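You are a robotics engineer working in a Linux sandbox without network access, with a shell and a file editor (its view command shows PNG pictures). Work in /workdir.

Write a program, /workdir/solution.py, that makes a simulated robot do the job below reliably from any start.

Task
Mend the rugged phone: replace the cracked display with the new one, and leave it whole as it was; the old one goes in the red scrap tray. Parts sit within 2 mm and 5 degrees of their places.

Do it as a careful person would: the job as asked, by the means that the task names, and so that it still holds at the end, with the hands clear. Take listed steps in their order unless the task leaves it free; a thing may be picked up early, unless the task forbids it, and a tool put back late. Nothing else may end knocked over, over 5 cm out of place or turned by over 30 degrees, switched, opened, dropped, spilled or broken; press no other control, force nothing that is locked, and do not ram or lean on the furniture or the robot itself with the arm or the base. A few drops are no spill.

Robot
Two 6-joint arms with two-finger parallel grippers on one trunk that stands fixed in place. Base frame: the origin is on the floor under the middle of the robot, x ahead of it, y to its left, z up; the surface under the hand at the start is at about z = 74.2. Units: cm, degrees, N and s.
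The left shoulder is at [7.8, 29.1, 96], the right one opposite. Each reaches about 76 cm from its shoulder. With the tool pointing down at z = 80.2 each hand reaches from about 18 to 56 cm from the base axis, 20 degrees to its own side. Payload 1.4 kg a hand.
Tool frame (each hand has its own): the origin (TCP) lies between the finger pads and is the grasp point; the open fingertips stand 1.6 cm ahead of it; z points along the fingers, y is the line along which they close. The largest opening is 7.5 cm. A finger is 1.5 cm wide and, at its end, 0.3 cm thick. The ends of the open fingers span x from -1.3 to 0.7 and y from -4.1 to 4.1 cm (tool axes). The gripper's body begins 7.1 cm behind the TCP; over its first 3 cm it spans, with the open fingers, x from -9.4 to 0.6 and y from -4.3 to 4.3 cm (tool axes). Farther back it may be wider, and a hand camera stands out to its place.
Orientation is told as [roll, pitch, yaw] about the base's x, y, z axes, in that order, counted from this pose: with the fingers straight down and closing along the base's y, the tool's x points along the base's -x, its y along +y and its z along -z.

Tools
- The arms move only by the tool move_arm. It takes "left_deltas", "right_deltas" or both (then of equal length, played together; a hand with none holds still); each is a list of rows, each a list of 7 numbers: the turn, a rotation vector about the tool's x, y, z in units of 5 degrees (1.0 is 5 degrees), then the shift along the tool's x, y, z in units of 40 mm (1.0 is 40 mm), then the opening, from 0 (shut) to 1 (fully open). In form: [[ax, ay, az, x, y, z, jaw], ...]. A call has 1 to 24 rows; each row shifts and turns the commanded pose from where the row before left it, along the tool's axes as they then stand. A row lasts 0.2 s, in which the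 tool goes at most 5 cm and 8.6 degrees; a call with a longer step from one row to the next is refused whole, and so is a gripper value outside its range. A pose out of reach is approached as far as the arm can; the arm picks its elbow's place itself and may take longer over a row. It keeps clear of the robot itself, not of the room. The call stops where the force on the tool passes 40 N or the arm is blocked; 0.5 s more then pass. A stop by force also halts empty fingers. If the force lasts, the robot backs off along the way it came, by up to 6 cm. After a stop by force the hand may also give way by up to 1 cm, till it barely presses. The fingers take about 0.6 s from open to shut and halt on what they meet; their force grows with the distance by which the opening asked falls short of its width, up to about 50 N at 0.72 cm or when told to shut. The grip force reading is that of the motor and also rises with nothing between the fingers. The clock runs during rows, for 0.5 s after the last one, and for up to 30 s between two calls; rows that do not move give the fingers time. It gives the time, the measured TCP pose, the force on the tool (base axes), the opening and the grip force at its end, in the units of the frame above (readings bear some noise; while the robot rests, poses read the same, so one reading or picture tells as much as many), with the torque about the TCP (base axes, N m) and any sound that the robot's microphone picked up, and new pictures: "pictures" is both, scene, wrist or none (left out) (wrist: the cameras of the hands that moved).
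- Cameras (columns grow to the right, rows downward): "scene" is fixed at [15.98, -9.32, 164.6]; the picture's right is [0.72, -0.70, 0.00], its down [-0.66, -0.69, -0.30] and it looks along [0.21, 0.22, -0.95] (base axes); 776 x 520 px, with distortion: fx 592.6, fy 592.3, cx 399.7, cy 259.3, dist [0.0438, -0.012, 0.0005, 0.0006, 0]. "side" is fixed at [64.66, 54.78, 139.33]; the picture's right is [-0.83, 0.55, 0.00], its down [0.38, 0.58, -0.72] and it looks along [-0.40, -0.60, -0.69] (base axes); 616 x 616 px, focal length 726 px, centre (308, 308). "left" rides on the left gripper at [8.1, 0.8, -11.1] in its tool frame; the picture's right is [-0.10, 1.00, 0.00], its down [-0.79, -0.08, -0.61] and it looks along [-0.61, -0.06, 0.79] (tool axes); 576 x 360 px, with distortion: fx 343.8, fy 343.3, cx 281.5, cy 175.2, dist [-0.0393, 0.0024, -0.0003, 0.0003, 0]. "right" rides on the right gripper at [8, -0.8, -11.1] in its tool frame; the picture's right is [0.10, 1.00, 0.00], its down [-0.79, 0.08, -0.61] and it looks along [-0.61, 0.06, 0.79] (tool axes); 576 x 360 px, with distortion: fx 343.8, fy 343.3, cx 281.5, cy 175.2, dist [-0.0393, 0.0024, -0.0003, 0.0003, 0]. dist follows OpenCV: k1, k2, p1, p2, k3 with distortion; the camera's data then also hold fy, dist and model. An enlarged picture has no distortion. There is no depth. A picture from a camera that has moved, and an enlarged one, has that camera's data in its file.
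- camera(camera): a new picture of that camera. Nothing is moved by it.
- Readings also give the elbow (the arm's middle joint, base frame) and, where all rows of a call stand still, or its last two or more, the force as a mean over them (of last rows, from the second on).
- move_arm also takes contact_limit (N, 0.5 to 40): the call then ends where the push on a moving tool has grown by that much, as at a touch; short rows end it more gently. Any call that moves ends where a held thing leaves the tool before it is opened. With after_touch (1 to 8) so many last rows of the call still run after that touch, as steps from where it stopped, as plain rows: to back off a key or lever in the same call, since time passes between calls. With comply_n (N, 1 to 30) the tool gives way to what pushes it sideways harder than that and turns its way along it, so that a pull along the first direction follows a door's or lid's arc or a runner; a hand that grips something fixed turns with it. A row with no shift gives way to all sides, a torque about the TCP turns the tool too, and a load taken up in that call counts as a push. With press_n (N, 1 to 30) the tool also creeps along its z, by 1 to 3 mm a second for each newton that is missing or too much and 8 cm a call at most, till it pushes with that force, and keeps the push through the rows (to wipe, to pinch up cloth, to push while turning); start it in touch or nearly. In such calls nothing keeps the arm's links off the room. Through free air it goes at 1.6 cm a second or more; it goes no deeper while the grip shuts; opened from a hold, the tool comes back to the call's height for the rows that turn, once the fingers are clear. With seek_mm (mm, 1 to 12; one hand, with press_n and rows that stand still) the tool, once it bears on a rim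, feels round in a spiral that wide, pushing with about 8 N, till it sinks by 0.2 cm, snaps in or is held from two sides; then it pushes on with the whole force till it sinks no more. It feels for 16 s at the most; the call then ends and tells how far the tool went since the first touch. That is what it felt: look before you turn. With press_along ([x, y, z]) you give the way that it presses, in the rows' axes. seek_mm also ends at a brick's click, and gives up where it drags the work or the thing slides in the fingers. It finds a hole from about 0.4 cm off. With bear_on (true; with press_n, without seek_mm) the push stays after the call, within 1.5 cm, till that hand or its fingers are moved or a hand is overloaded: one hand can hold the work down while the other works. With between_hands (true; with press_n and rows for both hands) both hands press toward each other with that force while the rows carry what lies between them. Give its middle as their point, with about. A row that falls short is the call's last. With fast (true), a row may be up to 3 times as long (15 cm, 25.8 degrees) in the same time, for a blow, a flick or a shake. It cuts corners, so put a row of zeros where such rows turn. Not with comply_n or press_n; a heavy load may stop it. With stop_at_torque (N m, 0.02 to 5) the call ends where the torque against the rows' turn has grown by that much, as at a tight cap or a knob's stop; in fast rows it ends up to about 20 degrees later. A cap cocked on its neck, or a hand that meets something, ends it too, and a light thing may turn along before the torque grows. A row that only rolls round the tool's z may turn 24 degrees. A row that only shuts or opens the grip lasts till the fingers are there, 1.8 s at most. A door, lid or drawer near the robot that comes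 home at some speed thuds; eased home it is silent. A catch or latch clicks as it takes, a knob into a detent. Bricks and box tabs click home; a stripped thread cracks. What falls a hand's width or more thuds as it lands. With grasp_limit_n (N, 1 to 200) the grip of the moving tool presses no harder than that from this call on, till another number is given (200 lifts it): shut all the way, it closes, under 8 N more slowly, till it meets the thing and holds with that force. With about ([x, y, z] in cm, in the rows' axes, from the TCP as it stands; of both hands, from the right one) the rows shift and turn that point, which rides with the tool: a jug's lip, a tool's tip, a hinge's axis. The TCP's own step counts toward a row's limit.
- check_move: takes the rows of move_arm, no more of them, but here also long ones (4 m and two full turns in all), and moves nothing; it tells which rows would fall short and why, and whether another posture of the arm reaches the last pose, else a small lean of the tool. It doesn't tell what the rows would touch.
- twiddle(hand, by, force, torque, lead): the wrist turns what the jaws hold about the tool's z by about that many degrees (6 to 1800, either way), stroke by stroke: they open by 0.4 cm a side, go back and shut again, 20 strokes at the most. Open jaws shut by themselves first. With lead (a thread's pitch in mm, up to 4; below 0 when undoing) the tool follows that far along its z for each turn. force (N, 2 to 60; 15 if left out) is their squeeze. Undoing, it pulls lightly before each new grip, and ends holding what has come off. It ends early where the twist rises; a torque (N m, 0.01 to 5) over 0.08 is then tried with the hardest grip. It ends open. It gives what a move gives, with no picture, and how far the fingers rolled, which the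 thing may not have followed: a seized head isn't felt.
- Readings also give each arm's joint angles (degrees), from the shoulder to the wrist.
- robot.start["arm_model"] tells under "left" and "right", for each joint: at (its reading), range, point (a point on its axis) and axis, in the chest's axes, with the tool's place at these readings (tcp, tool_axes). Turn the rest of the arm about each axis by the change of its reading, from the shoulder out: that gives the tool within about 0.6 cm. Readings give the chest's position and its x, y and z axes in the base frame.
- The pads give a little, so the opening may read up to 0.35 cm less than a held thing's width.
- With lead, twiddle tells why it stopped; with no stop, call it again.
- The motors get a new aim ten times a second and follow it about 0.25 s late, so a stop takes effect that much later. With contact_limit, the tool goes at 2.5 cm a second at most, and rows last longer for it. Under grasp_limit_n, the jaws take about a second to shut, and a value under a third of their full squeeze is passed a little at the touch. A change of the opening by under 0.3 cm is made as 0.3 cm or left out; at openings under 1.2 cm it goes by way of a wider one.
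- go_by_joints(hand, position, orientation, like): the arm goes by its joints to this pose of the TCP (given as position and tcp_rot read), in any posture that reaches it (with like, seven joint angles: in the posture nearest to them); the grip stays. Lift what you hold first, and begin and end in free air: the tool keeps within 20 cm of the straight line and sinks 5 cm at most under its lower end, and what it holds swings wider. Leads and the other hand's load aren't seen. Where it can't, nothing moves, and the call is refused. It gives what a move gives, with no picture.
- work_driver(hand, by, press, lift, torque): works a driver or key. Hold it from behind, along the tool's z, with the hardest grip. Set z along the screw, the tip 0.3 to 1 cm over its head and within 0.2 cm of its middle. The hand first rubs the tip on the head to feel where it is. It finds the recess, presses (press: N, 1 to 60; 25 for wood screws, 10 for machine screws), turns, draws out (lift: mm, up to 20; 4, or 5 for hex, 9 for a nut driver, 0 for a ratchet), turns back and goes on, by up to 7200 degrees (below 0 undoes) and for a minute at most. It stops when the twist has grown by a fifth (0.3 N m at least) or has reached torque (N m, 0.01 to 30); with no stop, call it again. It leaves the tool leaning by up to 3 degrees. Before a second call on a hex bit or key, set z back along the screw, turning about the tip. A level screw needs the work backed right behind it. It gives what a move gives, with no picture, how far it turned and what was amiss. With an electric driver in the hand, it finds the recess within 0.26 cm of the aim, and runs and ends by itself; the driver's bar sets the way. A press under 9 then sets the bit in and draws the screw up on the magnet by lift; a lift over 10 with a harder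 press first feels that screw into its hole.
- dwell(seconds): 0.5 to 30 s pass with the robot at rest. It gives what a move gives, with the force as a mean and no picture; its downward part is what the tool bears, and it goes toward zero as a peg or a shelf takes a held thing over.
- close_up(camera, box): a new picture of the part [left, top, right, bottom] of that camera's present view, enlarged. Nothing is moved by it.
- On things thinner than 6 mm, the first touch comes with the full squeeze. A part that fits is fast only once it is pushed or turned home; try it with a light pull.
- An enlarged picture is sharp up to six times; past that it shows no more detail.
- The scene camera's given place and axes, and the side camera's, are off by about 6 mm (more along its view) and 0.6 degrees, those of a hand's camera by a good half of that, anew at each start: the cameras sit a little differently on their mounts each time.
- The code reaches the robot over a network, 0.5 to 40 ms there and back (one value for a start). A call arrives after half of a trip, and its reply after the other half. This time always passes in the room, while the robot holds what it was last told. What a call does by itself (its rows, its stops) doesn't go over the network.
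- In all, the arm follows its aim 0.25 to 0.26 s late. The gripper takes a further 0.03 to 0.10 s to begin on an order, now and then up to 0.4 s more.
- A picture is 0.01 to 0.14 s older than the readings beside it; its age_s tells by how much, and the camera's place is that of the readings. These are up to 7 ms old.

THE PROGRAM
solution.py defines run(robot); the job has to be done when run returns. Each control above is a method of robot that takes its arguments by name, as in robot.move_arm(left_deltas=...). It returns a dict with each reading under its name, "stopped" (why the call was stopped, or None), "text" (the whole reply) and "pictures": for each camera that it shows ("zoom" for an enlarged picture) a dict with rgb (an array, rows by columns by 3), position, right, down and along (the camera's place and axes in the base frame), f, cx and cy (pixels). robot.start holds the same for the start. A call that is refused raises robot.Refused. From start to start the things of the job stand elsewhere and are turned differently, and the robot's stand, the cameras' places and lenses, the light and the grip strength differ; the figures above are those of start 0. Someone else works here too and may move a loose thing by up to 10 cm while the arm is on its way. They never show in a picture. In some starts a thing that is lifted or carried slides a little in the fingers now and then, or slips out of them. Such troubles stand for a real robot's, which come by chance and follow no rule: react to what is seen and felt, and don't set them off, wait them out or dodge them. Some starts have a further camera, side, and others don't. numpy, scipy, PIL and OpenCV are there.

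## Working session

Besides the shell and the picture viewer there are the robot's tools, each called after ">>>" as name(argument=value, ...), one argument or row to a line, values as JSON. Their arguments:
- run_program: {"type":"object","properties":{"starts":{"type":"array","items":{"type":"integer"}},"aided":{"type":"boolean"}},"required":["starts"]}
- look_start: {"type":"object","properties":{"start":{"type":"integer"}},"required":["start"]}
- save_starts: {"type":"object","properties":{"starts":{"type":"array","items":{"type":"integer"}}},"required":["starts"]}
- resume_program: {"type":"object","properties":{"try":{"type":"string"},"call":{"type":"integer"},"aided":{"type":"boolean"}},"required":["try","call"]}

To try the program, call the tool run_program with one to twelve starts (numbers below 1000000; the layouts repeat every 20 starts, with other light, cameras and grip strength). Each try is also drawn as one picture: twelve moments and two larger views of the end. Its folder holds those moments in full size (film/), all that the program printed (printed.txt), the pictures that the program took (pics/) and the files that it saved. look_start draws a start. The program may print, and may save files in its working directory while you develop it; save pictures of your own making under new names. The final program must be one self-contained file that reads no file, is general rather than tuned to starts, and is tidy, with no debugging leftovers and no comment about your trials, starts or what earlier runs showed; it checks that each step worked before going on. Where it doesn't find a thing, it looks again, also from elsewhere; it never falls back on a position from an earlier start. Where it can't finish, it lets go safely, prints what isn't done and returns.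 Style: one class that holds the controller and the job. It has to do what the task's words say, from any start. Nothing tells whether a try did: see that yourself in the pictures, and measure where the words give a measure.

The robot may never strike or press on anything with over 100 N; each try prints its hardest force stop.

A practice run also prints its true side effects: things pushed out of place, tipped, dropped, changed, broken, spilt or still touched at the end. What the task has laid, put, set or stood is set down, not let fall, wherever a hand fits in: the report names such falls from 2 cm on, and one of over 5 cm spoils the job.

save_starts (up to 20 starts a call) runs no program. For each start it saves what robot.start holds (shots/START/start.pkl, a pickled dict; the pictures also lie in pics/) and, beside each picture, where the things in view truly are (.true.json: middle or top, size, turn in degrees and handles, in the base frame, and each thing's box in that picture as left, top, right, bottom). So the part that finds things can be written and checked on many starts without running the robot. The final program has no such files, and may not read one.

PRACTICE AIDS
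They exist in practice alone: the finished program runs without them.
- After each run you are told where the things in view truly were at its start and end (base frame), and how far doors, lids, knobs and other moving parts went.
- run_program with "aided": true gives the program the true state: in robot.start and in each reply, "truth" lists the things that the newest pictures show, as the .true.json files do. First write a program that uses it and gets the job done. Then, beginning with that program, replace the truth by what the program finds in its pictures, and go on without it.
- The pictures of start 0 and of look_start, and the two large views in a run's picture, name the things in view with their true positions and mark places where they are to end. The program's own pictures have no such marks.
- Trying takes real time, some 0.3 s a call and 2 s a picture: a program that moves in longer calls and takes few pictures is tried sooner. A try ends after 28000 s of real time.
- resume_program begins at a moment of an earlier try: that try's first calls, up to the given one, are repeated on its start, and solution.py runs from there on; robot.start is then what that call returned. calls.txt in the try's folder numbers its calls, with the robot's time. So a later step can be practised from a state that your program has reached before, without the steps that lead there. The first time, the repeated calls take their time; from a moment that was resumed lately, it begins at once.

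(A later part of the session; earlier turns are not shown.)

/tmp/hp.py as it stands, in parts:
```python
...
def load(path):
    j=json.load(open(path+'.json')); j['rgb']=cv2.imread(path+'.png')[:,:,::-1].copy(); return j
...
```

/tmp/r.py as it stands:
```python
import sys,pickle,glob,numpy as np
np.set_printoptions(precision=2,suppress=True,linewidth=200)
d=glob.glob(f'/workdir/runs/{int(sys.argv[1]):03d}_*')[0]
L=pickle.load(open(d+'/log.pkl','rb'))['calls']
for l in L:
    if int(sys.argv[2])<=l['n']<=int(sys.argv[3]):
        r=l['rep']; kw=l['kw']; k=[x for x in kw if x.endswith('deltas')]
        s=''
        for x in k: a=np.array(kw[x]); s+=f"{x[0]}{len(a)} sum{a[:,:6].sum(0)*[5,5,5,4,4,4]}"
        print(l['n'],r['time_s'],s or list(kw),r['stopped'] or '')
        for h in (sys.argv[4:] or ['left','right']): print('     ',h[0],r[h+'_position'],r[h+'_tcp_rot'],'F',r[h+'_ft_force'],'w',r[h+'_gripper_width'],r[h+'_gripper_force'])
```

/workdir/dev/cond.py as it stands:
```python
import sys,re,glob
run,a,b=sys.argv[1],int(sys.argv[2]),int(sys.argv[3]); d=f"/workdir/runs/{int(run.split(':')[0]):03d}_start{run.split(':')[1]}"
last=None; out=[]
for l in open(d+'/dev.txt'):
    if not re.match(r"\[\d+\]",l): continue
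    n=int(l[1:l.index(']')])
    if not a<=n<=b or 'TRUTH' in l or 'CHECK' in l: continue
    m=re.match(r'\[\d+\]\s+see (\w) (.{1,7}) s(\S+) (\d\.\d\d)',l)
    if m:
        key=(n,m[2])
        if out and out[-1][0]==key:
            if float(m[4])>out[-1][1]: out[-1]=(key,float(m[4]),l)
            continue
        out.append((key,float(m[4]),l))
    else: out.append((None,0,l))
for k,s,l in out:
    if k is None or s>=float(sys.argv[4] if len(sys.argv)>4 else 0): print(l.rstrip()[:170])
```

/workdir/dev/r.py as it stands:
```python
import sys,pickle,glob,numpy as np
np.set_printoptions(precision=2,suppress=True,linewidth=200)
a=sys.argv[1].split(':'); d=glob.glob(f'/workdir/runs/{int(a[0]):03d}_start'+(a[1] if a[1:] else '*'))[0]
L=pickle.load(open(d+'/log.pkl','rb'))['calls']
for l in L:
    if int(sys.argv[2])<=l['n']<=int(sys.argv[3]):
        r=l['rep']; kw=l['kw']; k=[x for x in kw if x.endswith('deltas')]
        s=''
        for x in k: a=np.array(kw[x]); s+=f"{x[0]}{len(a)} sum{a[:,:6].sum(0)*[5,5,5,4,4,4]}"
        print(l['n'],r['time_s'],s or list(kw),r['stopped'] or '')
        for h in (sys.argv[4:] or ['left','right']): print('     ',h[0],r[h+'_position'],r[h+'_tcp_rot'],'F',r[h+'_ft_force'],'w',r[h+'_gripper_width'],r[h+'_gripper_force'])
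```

```bash
cd /workdir; python3 dev/cond.py 75:169 428 663 2 | head -120
```

```text
[428] =====  bezel t=546
[445]   grasp bezel w=5.92 lean -0 held [ 0.2   0.    0.05  0.3   0.01 -0.  ]
[447]   measure_hold bezel [-4.14  0.01  1.64]
[456]   align bezel [0. 0.] -> [ 0.01 -0.04]
[457]   lower bezel [-0.16  0.04 -0.15  0.22  0.1  -0.19]
[458]   sits bezel True [-0.02  0.03  0.13  0.11 -0.19 -0.17] [0]
[462]   sits bezel True [-0.01  0.02  0.1  -0.13  0.06 -0.18] []
[463]   grip w=5.02
[478]   press bezel False [-0.01  0.02  0.1  -0.13  0.06 -0.18]
[479] TROUBLE in mount the bezel did not snap in
[497]   grasp bezel w=5.92 lean 0 held [-0.11 -0.    0.01  0.21  0.12 -0.  ]
[509]   lay bezel [36.6  38.8  74.2   0.29] -> [36.17 38.76 74.24  0.33]
[513]   sits far bracket True [-0.06  0.03  0.07  0.05 -0.07 -0.54] []
[517]   sits near bracket True [-0.02  0.01  0.04  0.02 -0.01 -0.5 ] []
[535]   grasp bezel w=5.92 lean -1 held [-0.02  0.    0.06  0.06  0.01 -0.  ]
[537]   measure_hold bezel [-4.   -0.03  1.58]
[546]   align bezel [0. 0.] -> [-0.04 -0.08]
[547]   lower bezel [-0.16  0.   -0.07  0.29  0.23 -0.15]
[548]   sits bezel True [-0.01  0.01  0.08  0.33 -0.03 -0.17] [0]
[552]   sits bezel True [-0.01  0.01  0.09 -0.08  0.1  -0.15] []
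[553]   grip w=5.02
[569]   press bezel False [-0.01  0.01  0.09 -0.08  0.1  -0.15]
[570] TROUBLE in mount the bezel did not snap in
[586]   grasp bezel w=5.95 lean 0 held [ 0.09  0.    0.    0.39 -0.05  0.  ]
[598]   lay bezel [36.6  38.8  74.2   0.29] -> [36.14 39.02 74.3   1.59]
[602]   sits far bracket True [-0.07  0.03  0.08  0.04 -0.09 -0.07] []
[606]   sits near bracket True [-0.04  0.01  0.06  0.02 -0.03 -0.39] []
[625]   grasp bezel w=5.92 lean -1 held [ 0.11  0.    0.03  0.48 -0.06 -0.  ]
[627]   measure_hold bezel [-4.19  0.02  1.6 ]
[640]   align bezel [0. 0.] -> [-0.03  0.07]
[641]   lower bezel [-0.15  0.14 -0.13  0.31  0.16  0.35]
[642]   sits bezel True [-0.01  0.05  0.06  0.14 -0.17  0.36] [0]
[646]   sits bezel True [-0.    0.04  0.09 -0.05  0.11  0.27] []
[647]   grip w=5.02
[660] HEARD snap
[661]   press bezel True [-0.    0.04  0.09 -0.05  0.11  0.27]
[663]   sits bezel True [ 0.  0.  0.  0. -0.  0.] []
[663] =====  orange bumper t=778
```

```bash
cd /workdir; python3 dev/cond.py 75:178 418 559 2 | head -120
```

```text
[418] =====  bezel t=509
[437]   grasp bezel w=5.94 lean -0 held [ 0.19  0.   -0.01 -0.01  0.09  0.  ]
[439]   measure_hold bezel [-4.18 -0.03  1.7 ]
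[448]   align bezel [0. 0.] -> [-0.02 -0.03]
[449]   lower bezel [-0.14  0.06 -0.01  0.73  0.22 -0.57]
[450]   sits bezel True [-0.02  0.05  0.14  0.69 -0.07 -0.62] [0]
[454]   sits bezel True [-0.01  0.03  0.09 -0.23  0.09 -0.58] []
[455]   grip w=5.04
[470]   press bezel False [-0.01  0.03  0.09 -0.23  0.09 -0.58]
[471] TROUBLE in mount the bezel did not snap in
[488]   grasp bezel w=5.94 lean 0 held [ 0.1   0.    0.07  0.01  0.03 -0.  ]
[500]   lay bezel [38.4  26.2  74.2  -0.57] -> [38.28 26.53 74.03 -0.38]
[504]   sits far bracket True [-0.06  0.    0.08  0.04 -0.08 -0.71] []
[508]   sits near bracket True [-0.12  0.05  0.07  0.03  0.01 -0.16] []
[527]   grasp bezel w=5.94 lean -1 held [ 0.2   0.    0.01 -0.01 -0.33  0.  ]
[529]   measure_hold bezel [-4.16 -0.01  1.66]
[536]   align bezel [0. 0.] -> [0.01 0.01]
[537]   lower bezel [-0.12  0.11 -0.09  0.7  -0.13 -0.04]
[538]   sits bezel True [ 0.    0.04  0.15  0.58 -0.39  0.08] [0]
[542]   sits bezel True [-0.    0.03  0.09 -0.06  0.1   0.  ] []
[543]   grip w=5.04
[556] HEARD snap
[557]   press bezel True [-0.    0.03  0.09 -0.06  0.1   0.  ]
[559]   sits bezel True [ 0.  0.  0. -0. -0. -0.] []
[559] =====  orange bumper t=647
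```

```bash
cd /workdir; python3 dev/r.py 75:169 463 479 left; echo; python3 dev/r.py 75:169 553 570 left; echo; python3 dev/r.py 75:169 647 662 left
```

```text
463 580.6 l3 sum[0. 0. 0. 0. 0. 0.] 
      l [33.46, 13.47, 80.59] [-3.4, -3.8, 3.2] F [0.6, -0.3, -2.8] w 5.02 0.0
464 581.5 l2 sum[ 0.83  0.32 -1.36 -0.12 -0.17 -0.63] 
      l [33.6, 13.45, 81.13] [-3.8, -3.9, 3.5] F [0.1, -0.1, -2.7] w 5.02 0.0
465 582.7 l3 sum[-2.57  2.2   1.47 -3.41  0.72  1.93] 
      l [37.6, 13.38, 80.79] [-3.5, -3.9, 3.5] F [-4.7, 0.8, 0.6] w 5.02 0.1
466 583.4 ['hand', 'position', 'orientation', 'like'] 
      l [37.47, 13.46, 80.86] [-3.2, -3.4, 3.5] F [-3.3, 1.7, 0.6] w 5.02 0.1
468 585.0 l4 sum[-1.43 -0.02 -0.92  0.62  0.74  2.17] 
      l [37.39, 13.74, 79.4] [-2.6, -3.4, 3.6] F [-0.4, -0.9, 2.4] w 5.02 0.0
469 585.8 ['hand', 'position', 'orientation', 'like'] 
      l [37.94, 13.56, 79.57] [-2.8, -4.8, 3.6] F [1.6, -1.1, -1.2] w 5.02 0.0
470 587.4 l5 sum[-1.72  5.    0.04  1.83  0.59  2.3 ] 
      l [37.63, 13.62, 78.96] [-2.5, -4.0, 3.5] F [-1.2, 0.8, 2.5] w 5.02 0.2
471 588.3 l2 sum[-0.98 -0.13  0.11  0.33  0.44  0.54] 
      l [37.68, 13.63, 78.91] [-2.4, -4.1, 3.5] F [1.1, -0.5, 6.8] w 5.02 0.0
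472 589.3 l2 sum[-0.92  0.72  0.06  0.42  0.37  0.71] 
      l [37.66, 13.64, 78.82] [-2.4, -4.1, 3.5] F [2.9, -1.0, 11.2] w 5.02 0.1
473 590.2 l2 sum[-0.92  0.72  0.07  0.42  0.36  0.71] 
      l [37.65, 13.64, 78.71] [-2.3, -4.1, 3.5] F [0.2, -0.1, 13.5] w 5.02 0.0
474 591.2 l2 sum[-0.91  0.72  0.08  0.43  0.36  0.71] 
      l [37.67, 13.72, 78.64] [-2.3, -4.0, 3.6] F [0.0, -0.8, 17.6] w 5.02 0.1
475 592.1 l2 sum[-0.91  0.72  0.09  0.44  0.36  0.7 ] 
      l [37.64, 13.63, 78.55] [-2.3, -4.0, 3.5] F [2.7, -0.4, 20.7] w 5.02 0.0
476 593.1 l2 sum[-0.91  0.72  0.1   0.44  0.35  0.7 ] 
      l [37.44, 13.79, 78.36] [-2.1, -3.7, 3.5] F [1.5, -1.4, 22.3] w 5.02 0.0
477 594.0 l2 sum[-0.91  0.72  0.1   0.45  0.35  0.69] 
      l [37.41, 13.75, 78.27] [-2.0, -3.7, 3.4] F [1.8, -0.5, 25.8] w 5.02 0.2
478 595.0 l2 sum[ 7.05 -5.61 -0.47 -3.07 -2.58 -5.31] 
      l [37.7, 13.62, 78.98] [-2.6, -4.2, 3.6] F [0.3, -0.4, 6.9] w 5.02 0.0
479 596.5 l5 sum[ 1.35 -2.21 -0.14 -1.28 -0.67 -3.97] 
      l [37.71, 13.59, 81.03] [-2.6, -4.2, 3.5] F [0.1, -0.6, -2.4] w 5.02 0.0

553 670.7 l3 sum[0. 0. 0. 0. 0. 0.] 
      l [33.62, 13.47, 80.49] [-2.7, -2.5, 4.0] F [0.3, -0.1, -2.4] w 5.02 0.1
554 671.6 l2 sum[ 0.78  0.64  0.04  0.05 -0.31 -0.68] 
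      l [33.65, 13.38, 81.05] [-2.8, -2.5, 3.9] F [0.1, -0.1, -2.8] w 5.02 0.1
555 672.8 l3 sum[-0.97  1.41  0.77 -3.33  0.64  1.79] 
      l [37.68, 13.56, 80.89] [-3.3, -3.4, 3.7] F [-4.3, 1.9, 0.1] w 5.02 0.0
556 673.5 ['hand', 'position', 'orientation', 'like'] 
      l [37.63, 13.57, 80.9] [-3.2, -3.3, 3.6] F [-3.9, 0.9, -0.6] w 5.02 0.0
558 675.3 l4 sum[-2.37 -0.7  -1.02  0.63  0.44  2.15] 
      l [37.48, 13.53, 79.38] [-2.6, -3.4, 3.5] F [0.2, 0.8, 2.1] w 5.02 0.1
559 676.1 ['hand', 'position', 'orientation', 'like'] 
      l [37.55, 13.7, 79.27] [-2.4, -4.1, 4.0] F [4.4, -1.5, -0.8] w 5.02 0.0
560 676.9 ['hand', 'position', 'orientation', 'like'] 
      l [37.78, 13.6, 79.4] [-2.8, -4.6, 4.0] F [2.6, -1.9, -1.0] w 5.02 0.2
561 678.2 l4 sum[-2.36  4.73 -0.05  1.74  0.93  2.26] 
      l [37.61, 13.7, 78.97] [-2.6, -4.1, 4.1] F [-2.4, 1.1, 3.2] w 5.02 0.3
562 679.2 l2 sum[-1.09 -0.09  0.01  0.31  0.56  0.57] 
      l [37.7, 13.78, 78.9] [-2.6, -4.2, 4.2] F [-1.1, -0.3, 5.6] w 5.02 0.5
563 680.1 l2 sum[-0.94  0.72  0.06  0.42  0.38  0.71] 
      l [37.66, 13.68, 78.83] [-2.4, -4.3, 4.0] F [0.0, -0.3, 8.6] w 5.02 0.0
564 681.1 l2 sum[-0.94  0.72  0.07  0.43  0.37  0.71] 
      l [37.66, 13.72, 78.73] [-2.4, -4.2, 4.0] F [0.1, -0.1, 10.9] w 5.02 0.1
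565 682.0 l2 sum[-0.94  0.72  0.08  0.43  0.37  0.7 ] 
      l [37.66, 13.76, 78.64] [-2.4, -4.2, 4.0] F [0.9, -0.2, 16.2] w 5.02 0.2
566 683.0 l2 sum[-0.93  0.72  0.09  0.44  0.37  0.7 ] 
      l [37.63, 13.68, 78.56] [-2.3, -4.2, 4.0] F [2.1, -0.4, 19.3] w 5.02 0.2
567 683.9 l2 sum[-0.93  0.72  0.1   0.44  0.36  0.69] 
      l [37.44, 13.83, 78.36] [-2.2, -3.9, 4.0] F [1.4, -0.6, 23.0] w 5.02 0.1
568 684.9 l2 sum[-0.93  0.72  0.11  0.45  0.36  0.69] 
      l [37.4, 13.78, 78.29] [-2.1, -3.8, 3.9] F [2.6, -0.2, 27.0] w 5.02 0.3
569 685.8 l2 sum[ 7.22 -5.74 -0.45 -3.15 -2.73 -5.33] 
      l [37.67, 13.61, 78.98] [-2.7, -4.4, 4.0] F [2.2, -0.5, 6.4] w 5.02 0.3
570 687.4 l5 sum[ 1.3  -2.18 -0.01 -1.22 -0.63 -3.91] 
      l [37.64, 13.66, 81.0] [-2.7, -4.4, 4.0] F [0.1, 0.0, -1.7] w 5.02 0.1

647 762.5 l3 sum[0. 0. 0. 0. 0. 0.] 
      l [33.45, 13.48, 80.54] [-3.5, -2.6, 4.1] F [0.1, -1.0, -2.1] w 5.02 0.1
648 763.4 l2 sum[-0.67 -0.53  1.46 -0.08 -0.   -0.64] 
      l [33.39, 13.44, 81.09] [-3.4, -2.9, 3.6] F [0.1, 0.0, -2.6] w 5.02 0.0
649 764.6 l3 sum[-1.91  1.63 -0.78 -3.63  0.78  1.85] 
      l [37.7, 13.71, 80.94] [-3.0, -3.5, 4.0] F [-4.0, 0.1, 0.5] w 5.02 0.1
650 765.3 ['hand', 'position', 'orientation', 'like'] 
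      l [37.65, 13.72, 80.95] [-2.9, -3.3, 3.9] F [-4.1, 1.6, -0.3] w 5.02 0.0
652 767.0 l4 sum[-0.45  0.25 -1.17  0.92 -0.15  2.08] 
      l [37.46, 13.59, 79.64] [-2.7, -3.5, 3.8] F [-0.4, 0.4, 1.7] w 5.02 0.2
653 767.7 ['hand', 'position', 'orientation', 'like'] 
      l [37.96, 13.53, 79.69] [-3.0, -4.7, 4.2] F [0.4, -0.8, 0.5] w 5.02 0.1
654 769.3 l5 sum[-0.98  3.8   0.82  1.3   0.55  1.51] 
      l [37.69, 13.62, 78.94] [-2.6, -3.7, 4.2] F [-1.6, 1.4, 3.6] w 5.02 0.0
655 770.2 l2 sum[-1.03 -0.17  0.01  0.25  0.48  0.65] 
      l [37.79, 13.66, 78.89] [-2.6, -3.9, 4.2] F [1.8, -0.2, 7.0] w 5.02 0.1
656 771.2 l2 sum[-0.94  0.68  0.06  0.4   0.38  0.72] 
      l [37.72, 13.62, 78.79] [-2.5, -3.8, 4.1] F [1.8, -0.9, 10.2] w 5.02 0.1
657 772.1 l2 sum[-0.93  0.69  0.07  0.41  0.37  0.71] 
      l [37.74, 13.68, 78.7] [-2.5, -3.8, 4.2] F [1.0, 0.7, 12.7] w 5.02 0.0
658 773.1 l2 sum[-0.93  0.69  0.08  0.42  0.37  0.71] 
      l [37.72, 13.69, 78.61] [-2.4, -3.8, 4.2] F [1.2, -0.9, 14.8] w 5.02 0.1
659 774.0 l2 sum[-0.93  0.69  0.09  0.42  0.36  0.71] 
      l [37.72, 13.74, 78.5] [-2.4, -3.7, 4.2] F [1.8, -0.6, 19.1] w 5.02 0.1
660 775.0 l2 sum[-0.93  0.69  0.1   0.43  0.36  0.7 ] 
      l [37.75, 13.78, 78.35] [-2.4, -3.8, 4.2] F [0.4, -0.3, 23.1] w 5.02 0.1
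661 775.9 l2 sum[ 6.54 -5.11 -0.47 -2.87 -2.33 -4.74] 
      l [37.8, 13.66, 78.87] [-2.8, -4.0, 4.3] F [-0.6, 0.9, 4.9] w 5.02 0.1
662 777.5 l5 sum[ 1.13 -1.8   0.09 -0.95 -0.66 -3.74] 
      l [37.71, 13.68, 80.92] [-2.8, -4.0, 4.2] F [-0.1, 0.7, -1.8] w 5.02 0.1
```

```bash
cd /workdir; for d in runs/07[25]_start* runs/068_start*; do echo -n "$d: "; grep -a "press bezel" $d/dev.txt | cut -c1-70 | tr '\n' ';'; echo; done
```

```text
runs/072_start147: [457]   press bezel True [ 0.01 -0.01  0.1  -0.11  0.02  0.72];
runs/072_start148: [430]   press bezel True [-0.01  0.03  0.11 -0.1   0.25 -0.13];
runs/072_start149: [542]   press bezel False [-0.02 -0.    0.09 -0.18  0.4  -0.07];[645]   press bezel True [-0.01  0.01  0.11 -0.11  0.2  -0.06];
runs/072_start150: [744]   press bezel True [-0.01  0.02  0.1  -0.06  0.13 -0.04];
runs/072_start151: [437]   press bezel True [-0.01  0.02  0.11 -0.11  0.3   0.09];
runs/072_start152: [500]   press bezel True [-0.02 -0.01  0.12 -0.14  0.38 -0.12];
runs/072_start153: [520]   press bezel True [-0.01  0.03  0.11 -0.03  0.19  0.35];
runs/072_start154: [471]   press bezel True [-0.    0.03  0.09 -0.03  0.09  0.18];
runs/072_start155: [464]   press bezel True [-0.02  0.02  0.1  -0.1   0.33 -0.26];
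runs/072_start156: [492]   press bezel True [-0.01  0.04  0.11 -0.08  0.21  0.05];
runs/072_start157: [560]   press bezel True [-0.02  0.02  0.11 -0.06  0.34 -0.02];
runs/072_start158: 
runs/075_start147: [479]   press bezel True [-0.01  0.01  0.11 -0.05 -0.02  0.02];
runs/075_start159: [513]   press bezel True [-0.01  0.01  0.1  -0.13  0.27 -0.27];
runs/075_start160: [485]   press bezel True [-0.01 -0.01  0.1  -0.16  0.21 -0.28];
runs/075_start161: [473]   press bezel True [ 0.   -0.01  0.1  -0.08  0.19  0.21];
runs/075_start162: [504]   press bezel True [ 0.01  0.    0.13 -0.22 -0.17  0.58];
runs/075_start163: [456]   press bezel True [-0.01  0.03  0.11 -0.08  0.27  0.19];
runs/075_start164: [455]   press bezel True [-0.02  0.02  0.11 -0.08  0.33 -0.11];
runs/075_start165: [435]   press bezel True [-0.02 -0.    0.1  -0.1   0.25 -0.05];
runs/075_start166: [489]   press bezel True [-0.01  0.    0.11 -0.17  0.18 -0.25];
runs/075_start167: [462]   press bezel True [-0.02 -0.02  0.12 -0.03  0.07 -0.04];
runs/075_start169: [478]   press bezel False [-0.01  0.02  0.1  -0.13  0.06 -0.18];[569]   press bezel False [-0.01  0.01  0.09 -0.08  0.1  -0.15];[661]   press bezel True [-0.    0.04  0.09 -0.05  0.11  0.27];
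runs/075_start178: [470]   press bezel False [-0.01  0.03  0.09 -0.23  0.09 -0.58];[557]   press bezel True [-0.    0.03  0.09 -0.06  0.1   0.  ];
runs/068_start134: [708]   press bezel True [-0.   -0.02  0.1  -0.12  0.22  0.12];
runs/068_start135: [542]   press bezel True [-0.   -0.02  0.1  -0.01  0.08 -0.11];
runs/068_start136: [472]   press bezel True [-0.02  0.01  0.11 -0.01  0.24 -0.04];
runs/068_start137: [493]   press bezel True [-0.01 -0.02  0.09 -0.21  0.27 -0.08];
runs/068_start138: 
runs/068_start139: [468]   press bezel True [-0.02  0.01  0.11 -0.07  0.28 -0.07];
runs/068_start140: 
runs/068_start141: [462]   press bezel True [-0.01 -0.03  0.1  -0.13  0.24 -0.03];
runs/068_start142: [494]   press bezel True [-0.05 -0.01  0.13 -0.11 -0.19 -0.18];
runs/068_start143: [544]   press bezel True [-0.    0.03  0.09 -0.11  0.14  0.09];
runs/068_start144: [452]   press bezel True [-0.01  0.02  0.11 -0.06  0.29  0.2 ];
runs/068_start145: [477]   press bezel True [-0.01  0.02  0.11 -0.1   0.21 -0.15];
```

```bash
cd /workdir; cat dev/r.py; cat > /tmp/ps.py <<'E'
import pickle,sys,glob,re,numpy as np
for d in sorted(glob.glob('/workdir/runs/07[25]_start*')+glob.glob('/workdir/runs/068_start*')):
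    try: calls=pickle.load(open(d+'/log.pkl','rb'))['calls']
    except Exception as e: continue
    txt=open(d+'/dev.txt',errors='ignore').read()
    for m in re.finditer(r'\[(\d+)\]\s+press bezel (\w+)',txt):
        n=int(m.group(1))
        print(d[-12:],n,m.group(2),type(calls[n-1]),end=' ')
        break
    print(); break
print(calls[n-2])
E
python3 /tmp/ps.py | cut -c1-1500
```

```text
import sys,pickle,glob,numpy as np
np.set_printoptions(precision=2,suppress=True,linewidth=200)
a=sys.argv[1].split(':'); d=glob.glob(f'/workdir/runs/{int(a[0]):03d}_start'+(a[1] if a[1:] else '*'))[0]
L=pickle.load(open(d+'/log.pkl','rb'))['calls']
for l in L:
    if int(sys.argv[2])<=l['n']<=int(sys.argv[3]):
        r=l['rep']; kw=l['kw']; k=[x for x in kw if x.endswith('deltas')]
        s=''
        for x in k: a=np.array(kw[x]); s+=f"{x[0]}{len(a)} sum{a[:,:6].sum(0)*[5,5,5,4,4,4]}"
        print(l['n'],r['time_s'],s or list(kw),r['stopped'] or '')
        for h in (sys.argv[4:] or ['left','right']): print('     ',h[0],r[h+'_position'],r[h+'_tcp_rot'],'F',r[h+'_ft_force'],'w',r[h+'_gripper_width'],r[h+'_gripper_force'])Traceback (most recent call last):
  File "/tmp/ps.py", line 8, in <module>
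    print(d[-12:],n,m.group(2),type(calls[n-1]),end=' ')
                                    ~~~~~^^^^^
IndexError: list index out of range
```

```bash
cd /workdir; cat > /tmp/ps.py <<'E'
import pickle,sys,glob,re,numpy as np
for d in sorted(glob.glob('/workdir/runs/07[25]_start*')+glob.glob('/workdir/runs/068_start*')):
    try: calls={l['n']:l for l in pickle.load(open(d+'/log.pkl','rb'))['calls']}
    except Exception as e: continue
    txt=open(d+'/dev.txt',errors='ignore').read()
    for m in re.finditer(r'\[(\d+)\]\s+press (bezel) (\w+)',txt):
        n=int(m.group(1))
        k=n-1; F=[]
        while 'left_deltas' in calls[k]['kw'] and len(calls[k]['kw']['left_deltas'])==2 and len(F)<7:
            F.insert(0,(calls[k]['rep']['left_ft_force'][2],calls[k]['rep']['left_position'])); k-=1
        r=calls[n-1]['rep']
        print(d[-12:],n,m.group(3),len(F),[f[0] for f in F],'dz %.2f'%(F[-1][1][2]-F[0][1][2]),r['left_position'],r['left_tcp_rot'], 'grip',r['left_gripper_width'],calls[k]['rep']['left_gripper_width'])
E
python3 /tmp/ps.py | cut -c1-1500
```

```text
068_start134 708 True 7 [6.8, 11.4, 15.0, 19.5, 22.4, 24.4, 28.1] dz -0.63 [42.93, 9.16, 78.29] [-0.6, -2.2, 0.4] grip 5.04 5.04
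068_start135 542 True 5 [6.3, 8.7, 15.3, 17.6, 22.0] dz -0.29 [38.18, 4.99, 78.72] [0.9, 1.8, -0.2] grip 5.03 5.03
068_start136 472 True 6 [6.0, 9.9, 13.2, 16.6, 20.5, 24.6] dz -0.52 [37.71, 8.97, 78.54] [-2.3, -1.8, 2.4] grip 5.02 5.02
068_start137 493 True 5 [6.2, 8.9, 12.3, 15.4, 20.9] dz -0.41 [42.91, 8.94, 78.59] [-0.5, -3.0, -1.0] grip 5.02 5.02
068_start139 468 True 5 [6.0, 10.1, 13.7, 17.1, 21.1] dz -0.33 [42.6, 0.46, 78.76] [0.5, -6.2, -1.9] grip 5.02 5.02
068_start141 462 True 4 [5.8, 9.8, 15.6, 19.3] dz -0.44 [42.56, -1.36, 78.79] [-3.1, -7.0, 1.1] grip 5.01 5.01
068_start142 494 True 5 [5.4, 13.3, 14.0, 15.9, 22.0] dz -0.50 [42.64, -1.29, 78.72] [-1.9, -6.2, -1.1] grip 5.02 5.02
068_start143 544 True 5 [6.2, 11.0, 14.4, 16.9, 21.3] dz -0.26 [38.11, 9.71, 78.69] [2.3, -0.5, -2.2] grip 5.03 5.03
068_start144 452 True 5 [6.3, 9.0, 12.8, 16.5, 20.0] dz -0.32 [37.85, 9.4, 78.66] [-1.2, -0.2, -0.1] grip 5.04 5.04
068_start145 477 True 5 [4.7, 9.5, 14.2, 17.3, 21.3] dz -0.25 [38.03, 10.14, 78.86] [2.6, 2.7, 0.0] grip 5.04 5.04
072_start147 457 True 6 [5.6, 10.1, 14.7, 20.2, 20.3, 26.0] dz -0.63 [47.6, 4.53, 78.49] [-1.2, -9.5, 2.4] grip 5.04 5.01
072_start148 430 True 5 [5.5, 9.7, 14.3, 18.0, 22.6] dz -0.22 [38.14, 14.76, 78.78] [0.8, 2.1, 3.8] grip 5.02 5.02
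072_start149 542 False 7 [4.7, 10.7, 13.5, 17.1, 19.4, 24.4, 27.0] dz -0.63 [37.52, 13.85, 78.27] [-1.9, -3.9, 3.7] grip 5.02 5.02
072_start149 645 True 6 [6.1, 8.0, 13.0, 16.0, 19.9, 22.1] dz -0.53 [37.72, 13.64, 78.37] [-2.4, -3.8, 3.4] grip 5.02 5.02
072_start150 744 True 5 [6.4, 8.7, 14.5, 18.9, 22.9] dz -0.37 [42.81, 4.9, 78.75] [-1.1, 2.7, 0.9] grip 5.03 5.03
072_start151 437 True 5 [5.0, 10.1, 14.7, 18.8, 22.7] dz -0.28 [43.1, 9.89, 78.72] [1.2, 0.9, -4.8] grip 5.0 5.0
072_start152 500 True 5 [5.9, 9.7, 13.8, 18.3, 22.8] dz -0.30 [48.01, 14.59, 78.67] [2.1, 0.2, -3.4] grip 5.04 5.04
072_start153 520 True 5 [5.5, 10.1, 13.6, 18.9, 21.2] dz -0.46 [42.88, 19.05, 78.48] [-1.9, -4.0, -1.7] grip 4.99 4.99
072_start154 471 True 6 [5.4, 10.8, 13.8, 16.1, 20.7, 23.8] dz -0.52 [42.94, 8.93, 78.41] [-0.8, -2.4, 0.5] grip 5.02 5.02
072_start155 464 True 5 [5.6, 10.1, 13.6, 19.5, 21.2] dz -0.28 [38.07, 4.95, 78.72] [1.3, 1.5, -0.1] grip 5.04 5.04
072_start156 492 True 6 [5.5, 9.7, 14.2, 15.9, 20.4, 24.3] dz -0.53 [37.64, 8.99, 78.54] [-2.5, -1.6, 1.9] grip 5.04 5.04
072_start157 560 True 5 [7.2, 10.3, 12.4, 17.5, 20.6] dz -0.41 [42.85, 8.83, 78.58] [-0.6, -2.1, -1.0] grip 5.02 5.02
075_start147 479 True 5 [4.3, 9.9, 13.9, 16.8, 20.8] dz -0.45 [47.55, 4.43, 78.67] [-1.3, -9.6, 2.3] grip 5.01 5.01
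075_start159 513 True 5 [7.8, 10.2, 13.3, 17.9, 21.8] dz -0.31 [42.84, 0.51, 78.78] [0.7, -6.2, -1.7] grip 5.02 5.02
075_start160 485 True 5 [7.1, 10.3, 14.1, 17.7, 21.7] dz -0.27 [38.15, 9.89, 78.7] [2.0, 1.4, 2.0] grip 5.04 5.04
075_start161 473 True 4 [7.5, 12.6, 13.8, 18.9] dz -0.43 [42.64, -1.39, 78.78] [-3.4, -6.8, 1.9] grip 5.04 5.04
075_start162 504 True 4 [4.8, 10.0, 14.9, 17.9] dz -0.37 [42.71, -1.23, 78.85] [-2.0, -7.0, -1.1] grip 4.99 4.99
075_start163 456 True 4 [4.9, 12.0, 15.7, 19.1] dz -0.26 [38.07, 9.51, 78.7] [2.5, -0.2, -2.5] grip 5.0 5.0
075_start164 455 True 6 [5.2, 10.5, 15.1, 16.5, 21.0, 24.5] dz -0.40 [37.92, 9.34, 78.59] [-1.2, 0.0, 0.0] grip 5.02 5.02
075_start165 435 True 5 [5.6, 10.7, 14.2, 18.0, 22.1] dz -0.26 [38.11, 10.19, 78.85] [2.5, 2.3, -0.3] grip 5.02 5.02
075_start166 489 True 5 [6.0, 9.2, 14.2, 17.6, 21.3] dz -0.30 [38.04, 9.57, 78.66] [2.8, -1.3, -1.2] grip 5.02 5.02
075_start167 462 True 5 [6.7, 11.5, 16.1, 19.1, 21.6] dz -0.51 [47.71, 4.43, 78.65] [-1.7, -10.3, 1.8] grip 5.03 5.03
075_start169 478 False 7 [6.8, 11.2, 13.5, 17.6, 20.7, 22.3, 25.8] dz -0.64 [37.41, 13.75, 78.27] [-2.0, -3.7, 3.4] grip 5.02 5.02
075_start169 569 False 7 [5.6, 8.6, 10.9, 16.2, 19.3, 23.0, 27.0] dz -0.61 [37.4, 13.78, 78.29] [-2.1, -3.8, 3.9] grip 5.02 5.02
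075_start169 661 True 6 [7.0, 10.2, 12.7, 14.8, 19.1, 23.1] dz -0.54 [37.75, 13.78, 78.35] [-2.4, -3.8, 4.2] grip 5.02 5.02
075_start178 470 False 7 [6.3, 9.5, 13.3, 16.6, 21.3, 24.9, 28.2] dz -0.69 [37.53, 3.55, 78.46] [-2.0, -3.7, 0.0] grip 5.04 5.04
075_start178 557 True 6 [6.8, 9.4, 14.6, 17.1, 20.6, 25.5] dz -0.57 [37.59, 3.44, 78.56] [-2.1, -3.5, 0.2] grip 5.04 5.04
```

```bash
cd /workdir; sed -i 's/press (bezel)/press (\\w+ bumper)/; s/print(d\[-12:\],n,/print(d[-12:],n,m.group(2)[:4],/' /tmp/ps.py; python3 /tmp/ps.py | cut -c1-120
```

```text
Traceback (most recent call last):
  File "/tmp/ps.py", line 12, in <module>
    print(d[-12:],n,m.group(2)[:4],m.group(3),len(F),[f[0] for f in F],'dz %.2f'%(F[-1][1][2]-F[0][1][2]),r['left_position'],r['left_tcp_rot'], 'grip',r['left_gripper_width'],calls[k]['rep']['left_gripper_width'])
                                                                                  ~^^^^
IndexError: list index out of range
```

```bash
cd /workdir; python3 dev/cond.py 75:161 475 551 2 | head -60;  python3 dev/cond.py 75:147 481 546 2 | head -60; python3 dev/cond.py 75:162 424 506 2 | head -60
```

```text
[475]   sits bezel True [ 0.  0.  0. -0. -0.  0.] []
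[475] =====  orange bumper t=544
[492]   grasp orange bumper w=6.33 lean 20 held [ 0.05  0.    0.01 -0.19 -0.41 -0.  ]
[494]   measure_hold orange bumper [0.3  0.   2.08]
[538]   align orange bumper (np.float64(0.35), 0) -> [0.41 0.01]
[539]   lower orange bumper [ 0.26  0.12  0.55  0.99 -0.4  -0.2 ]
[546] HEARD snap
[547]   press orange bumper True [-0.31 -0.04  0.08 -0.05  0.13 -0.21]
[551]   sits orange bumper True [ 0. -0.  0. -0.  0.  0.] []
[551] =====  grey bumper t=609
[481]   sits bezel True [ 0.  0.  0. -0. -0. -0.] []
[481] =====  orange bumper t=581
[507]   grasp orange bumper w=6.3 lean 25 held [ 0.33  0.   -0.03 -0.04 -1.33 -0.  ]
[509]   measure_hold orange bumper [0.33 0.01 2.39]
[533]   align orange bumper (np.float64(0.35), 0) -> [0.34 0.07]
[534]   lower orange bumper [0.2  0.15 0.66 1.02 0.05 0.11]
[541] HEARD snap
[542]   press orange bumper True [-0.09  0.01 -0.1  -0.02 -0.64  0.07]
[546]   sits orange bumper True [ 0.  0.  0. -0.  0.  0.] []
[546] =====  grey bumper t=640
[424] =====  bezel t=503
[445]   grasp bezel w=5.9 lean 25 held [-0.02  0.   -0.01  0.23 -0.21  0.  ]
[447]   measure_hold bezel [-3.11  0.02  3.51]
[456]   align bezel [0. 0.] -> [-0.01 -0.02]
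[457]   lower bezel [ 0.09 -0.04  0.19 -0.35 -0.27  0.27]
[458]   sits bezel False [ 0.15 -0.06  0.38 -0.4  -0.29  0.1 ] [0]
[462]   align bezel [0. 0.] -> [-0.03 -0.03]
[463]   lower bezel [-0.01 -0.02  0.17 -0.27  0.01  0.1 ]
[464]   sits bezel False [ 0.09 -0.05  0.35 -0.32 -0.9   0.07] [0]
[476]   align bezel [0.07 0.  ] -> [0.01 0.04]
[477]   lower bezel [ 0.11 -0.07  0.5   0.06 -0.61 -0.16]
[478]   sits bezel False [ 0.21 -0.21  0.62 -0.18 -0.8  -0.38] [0]
[481]   align bezel [-0.07  0.  ] -> [-0.1   0.03]
[482]   lower bezel [-0.12  0.06  0.31 -0.02 -0.34 -0.02]
[483]   sits bezel False [-0.08  0.05  0.39 -0.12 -0.42 -0.14] [0]
[486]   align bezel [ 0.   -0.07] -> [-0.03 -0.09]
[487]   lower bezel [ 0.11 -0.06  0.25  0.14 -0.91  0.45]
[488]   sits bezel True [ 0.12 -0.01  0.27  0.22 -1.01  0.48] [0]
[492]   sits bezel True [ 0.01  0.    0.13 -0.22 -0.17  0.58] []
[493]   grip w=4.99
[503] HEARD snap
[504]   press bezel True [ 0.01  0.    0.13 -0.22 -0.17  0.58]
[506]   sits bezel True [ 0. -0.  0. -0. -0.  0.] []
[506] =====  orange bumper t=574
```

```bash
cd /workdir; cat > /tmp/ps.py <<'E'
import pickle,sys,glob,re,numpy as np
for d in sorted(sum((glob.glob(f'/workdir/runs/{r}_start*') for r in sys.argv[2:]),[])):
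    try: calls={l['n']:l for l in pickle.load(open(d+'/log.pkl','rb'))['calls']}
    except Exception as e: continue
    txt=open(d+'/dev.txt',errors='ignore').read()
    out=[]
    for m in re.finditer(r'\[(\d+)\]\s+press (%s) (\w+)'%sys.argv[1],txt):
        n=int(m.group(1))
        k=n-1; F=[]
        while 'left_deltas' in calls[k]['kw'] and len(calls[k]['kw']['left_deltas'])==2 and len(F)<9:
            F.insert(0,(calls[k]['rep']['left_ft_force'][2],calls[k]['rep']['left_position'])); k-=1
        out.append(f"{m.group(2)[:4]} {m.group(3)[0]} {len(F)} {F[-1][0] if F else ''}")
    print(d[-12:],' | '.join(out))
E
python3 /tmp/ps.py '\w+ bumper' 068 072 075
```

```text
068_start134 oran T 0  | grey T 5 20.1
068_start135 oran T 4 18.5 | grey T 5 22.7
068_start136 oran T 4 15.2 | grey T 5 19.7
068_start137 oran T 5 19.6 | grey T 5 20.7
068_start138 
068_start139 oran T 5 21.0 | grey T 4 19.7
068_start140 
068_start141 oran T 5 20.9 | grey T 5 22.9
068_start142 oran T 4 18.6 | grey T 5 21.9
068_start143 oran T 5 22.6 | grey T 5 20.4
068_start144 oran T 4 16.5 | grey T 5 20.7
068_start145 oran T 4 18.5 | grey T 5 21.9
072_start147 oran F 6 24.8 | oran F 6 26.0 | oran F 6 26.7 | oran F 6 25.1 | oran F 6 24.3 | oran F 6 26.6 | oran F 6 25.2 | oran F 6 24.9 | oran F 6 25.7 | oran F 6 25.9 | oran F 6 26.2
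072_start148 oran T 4 18.4 | grey T 4 18.7
072_start149 oran T 5 19.7 | grey T 6 23.2
072_start150 oran T 4 19.1 | grey T 5 21.5
072_start151 oran T 4 17.4 | grey T 5 22.5
072_start152 oran T 5 22.7 | grey T 4 17.9
072_start153 oran T 3 13.6 | grey T 5 19.3
072_start154 oran T 4 16.6 | grey T 5 20.8
072_start155 oran T 4 18.4 | grey T 5 21.9
072_start156 oran T 5 21.0 | grey T 5 20.2
072_start157 oran T 5 21.3 | grey T 5 20.8
072_start158 
075_start147 oran T 5 20.8 | grey T 5 21.3
075_start159 oran T 4 19.4 | grey T 5 22.8
075_start160 oran T 4 18.3 | grey T 5 21.3
075_start161 oran T 5 21.8 | grey T 5 20.5
075_start162 oran T 5 20.0 | grey T 5 21.0
075_start163 oran T 5 24.3 | grey T 5 22.8
075_start164 oran T 5 22.0 | grey T 5 22.4
075_start165 oran T 4 18.5 | grey T 5 21.0
075_start166 oran T 5 22.2 | grey T 5 21.4
075_start167 oran T 5 21.7 | grey T 5 21.3
075_start169 oran T 5 19.7 | grey T 5 18.7
075_start178 oran T 5 19.6 | grey T 5 20.1
```

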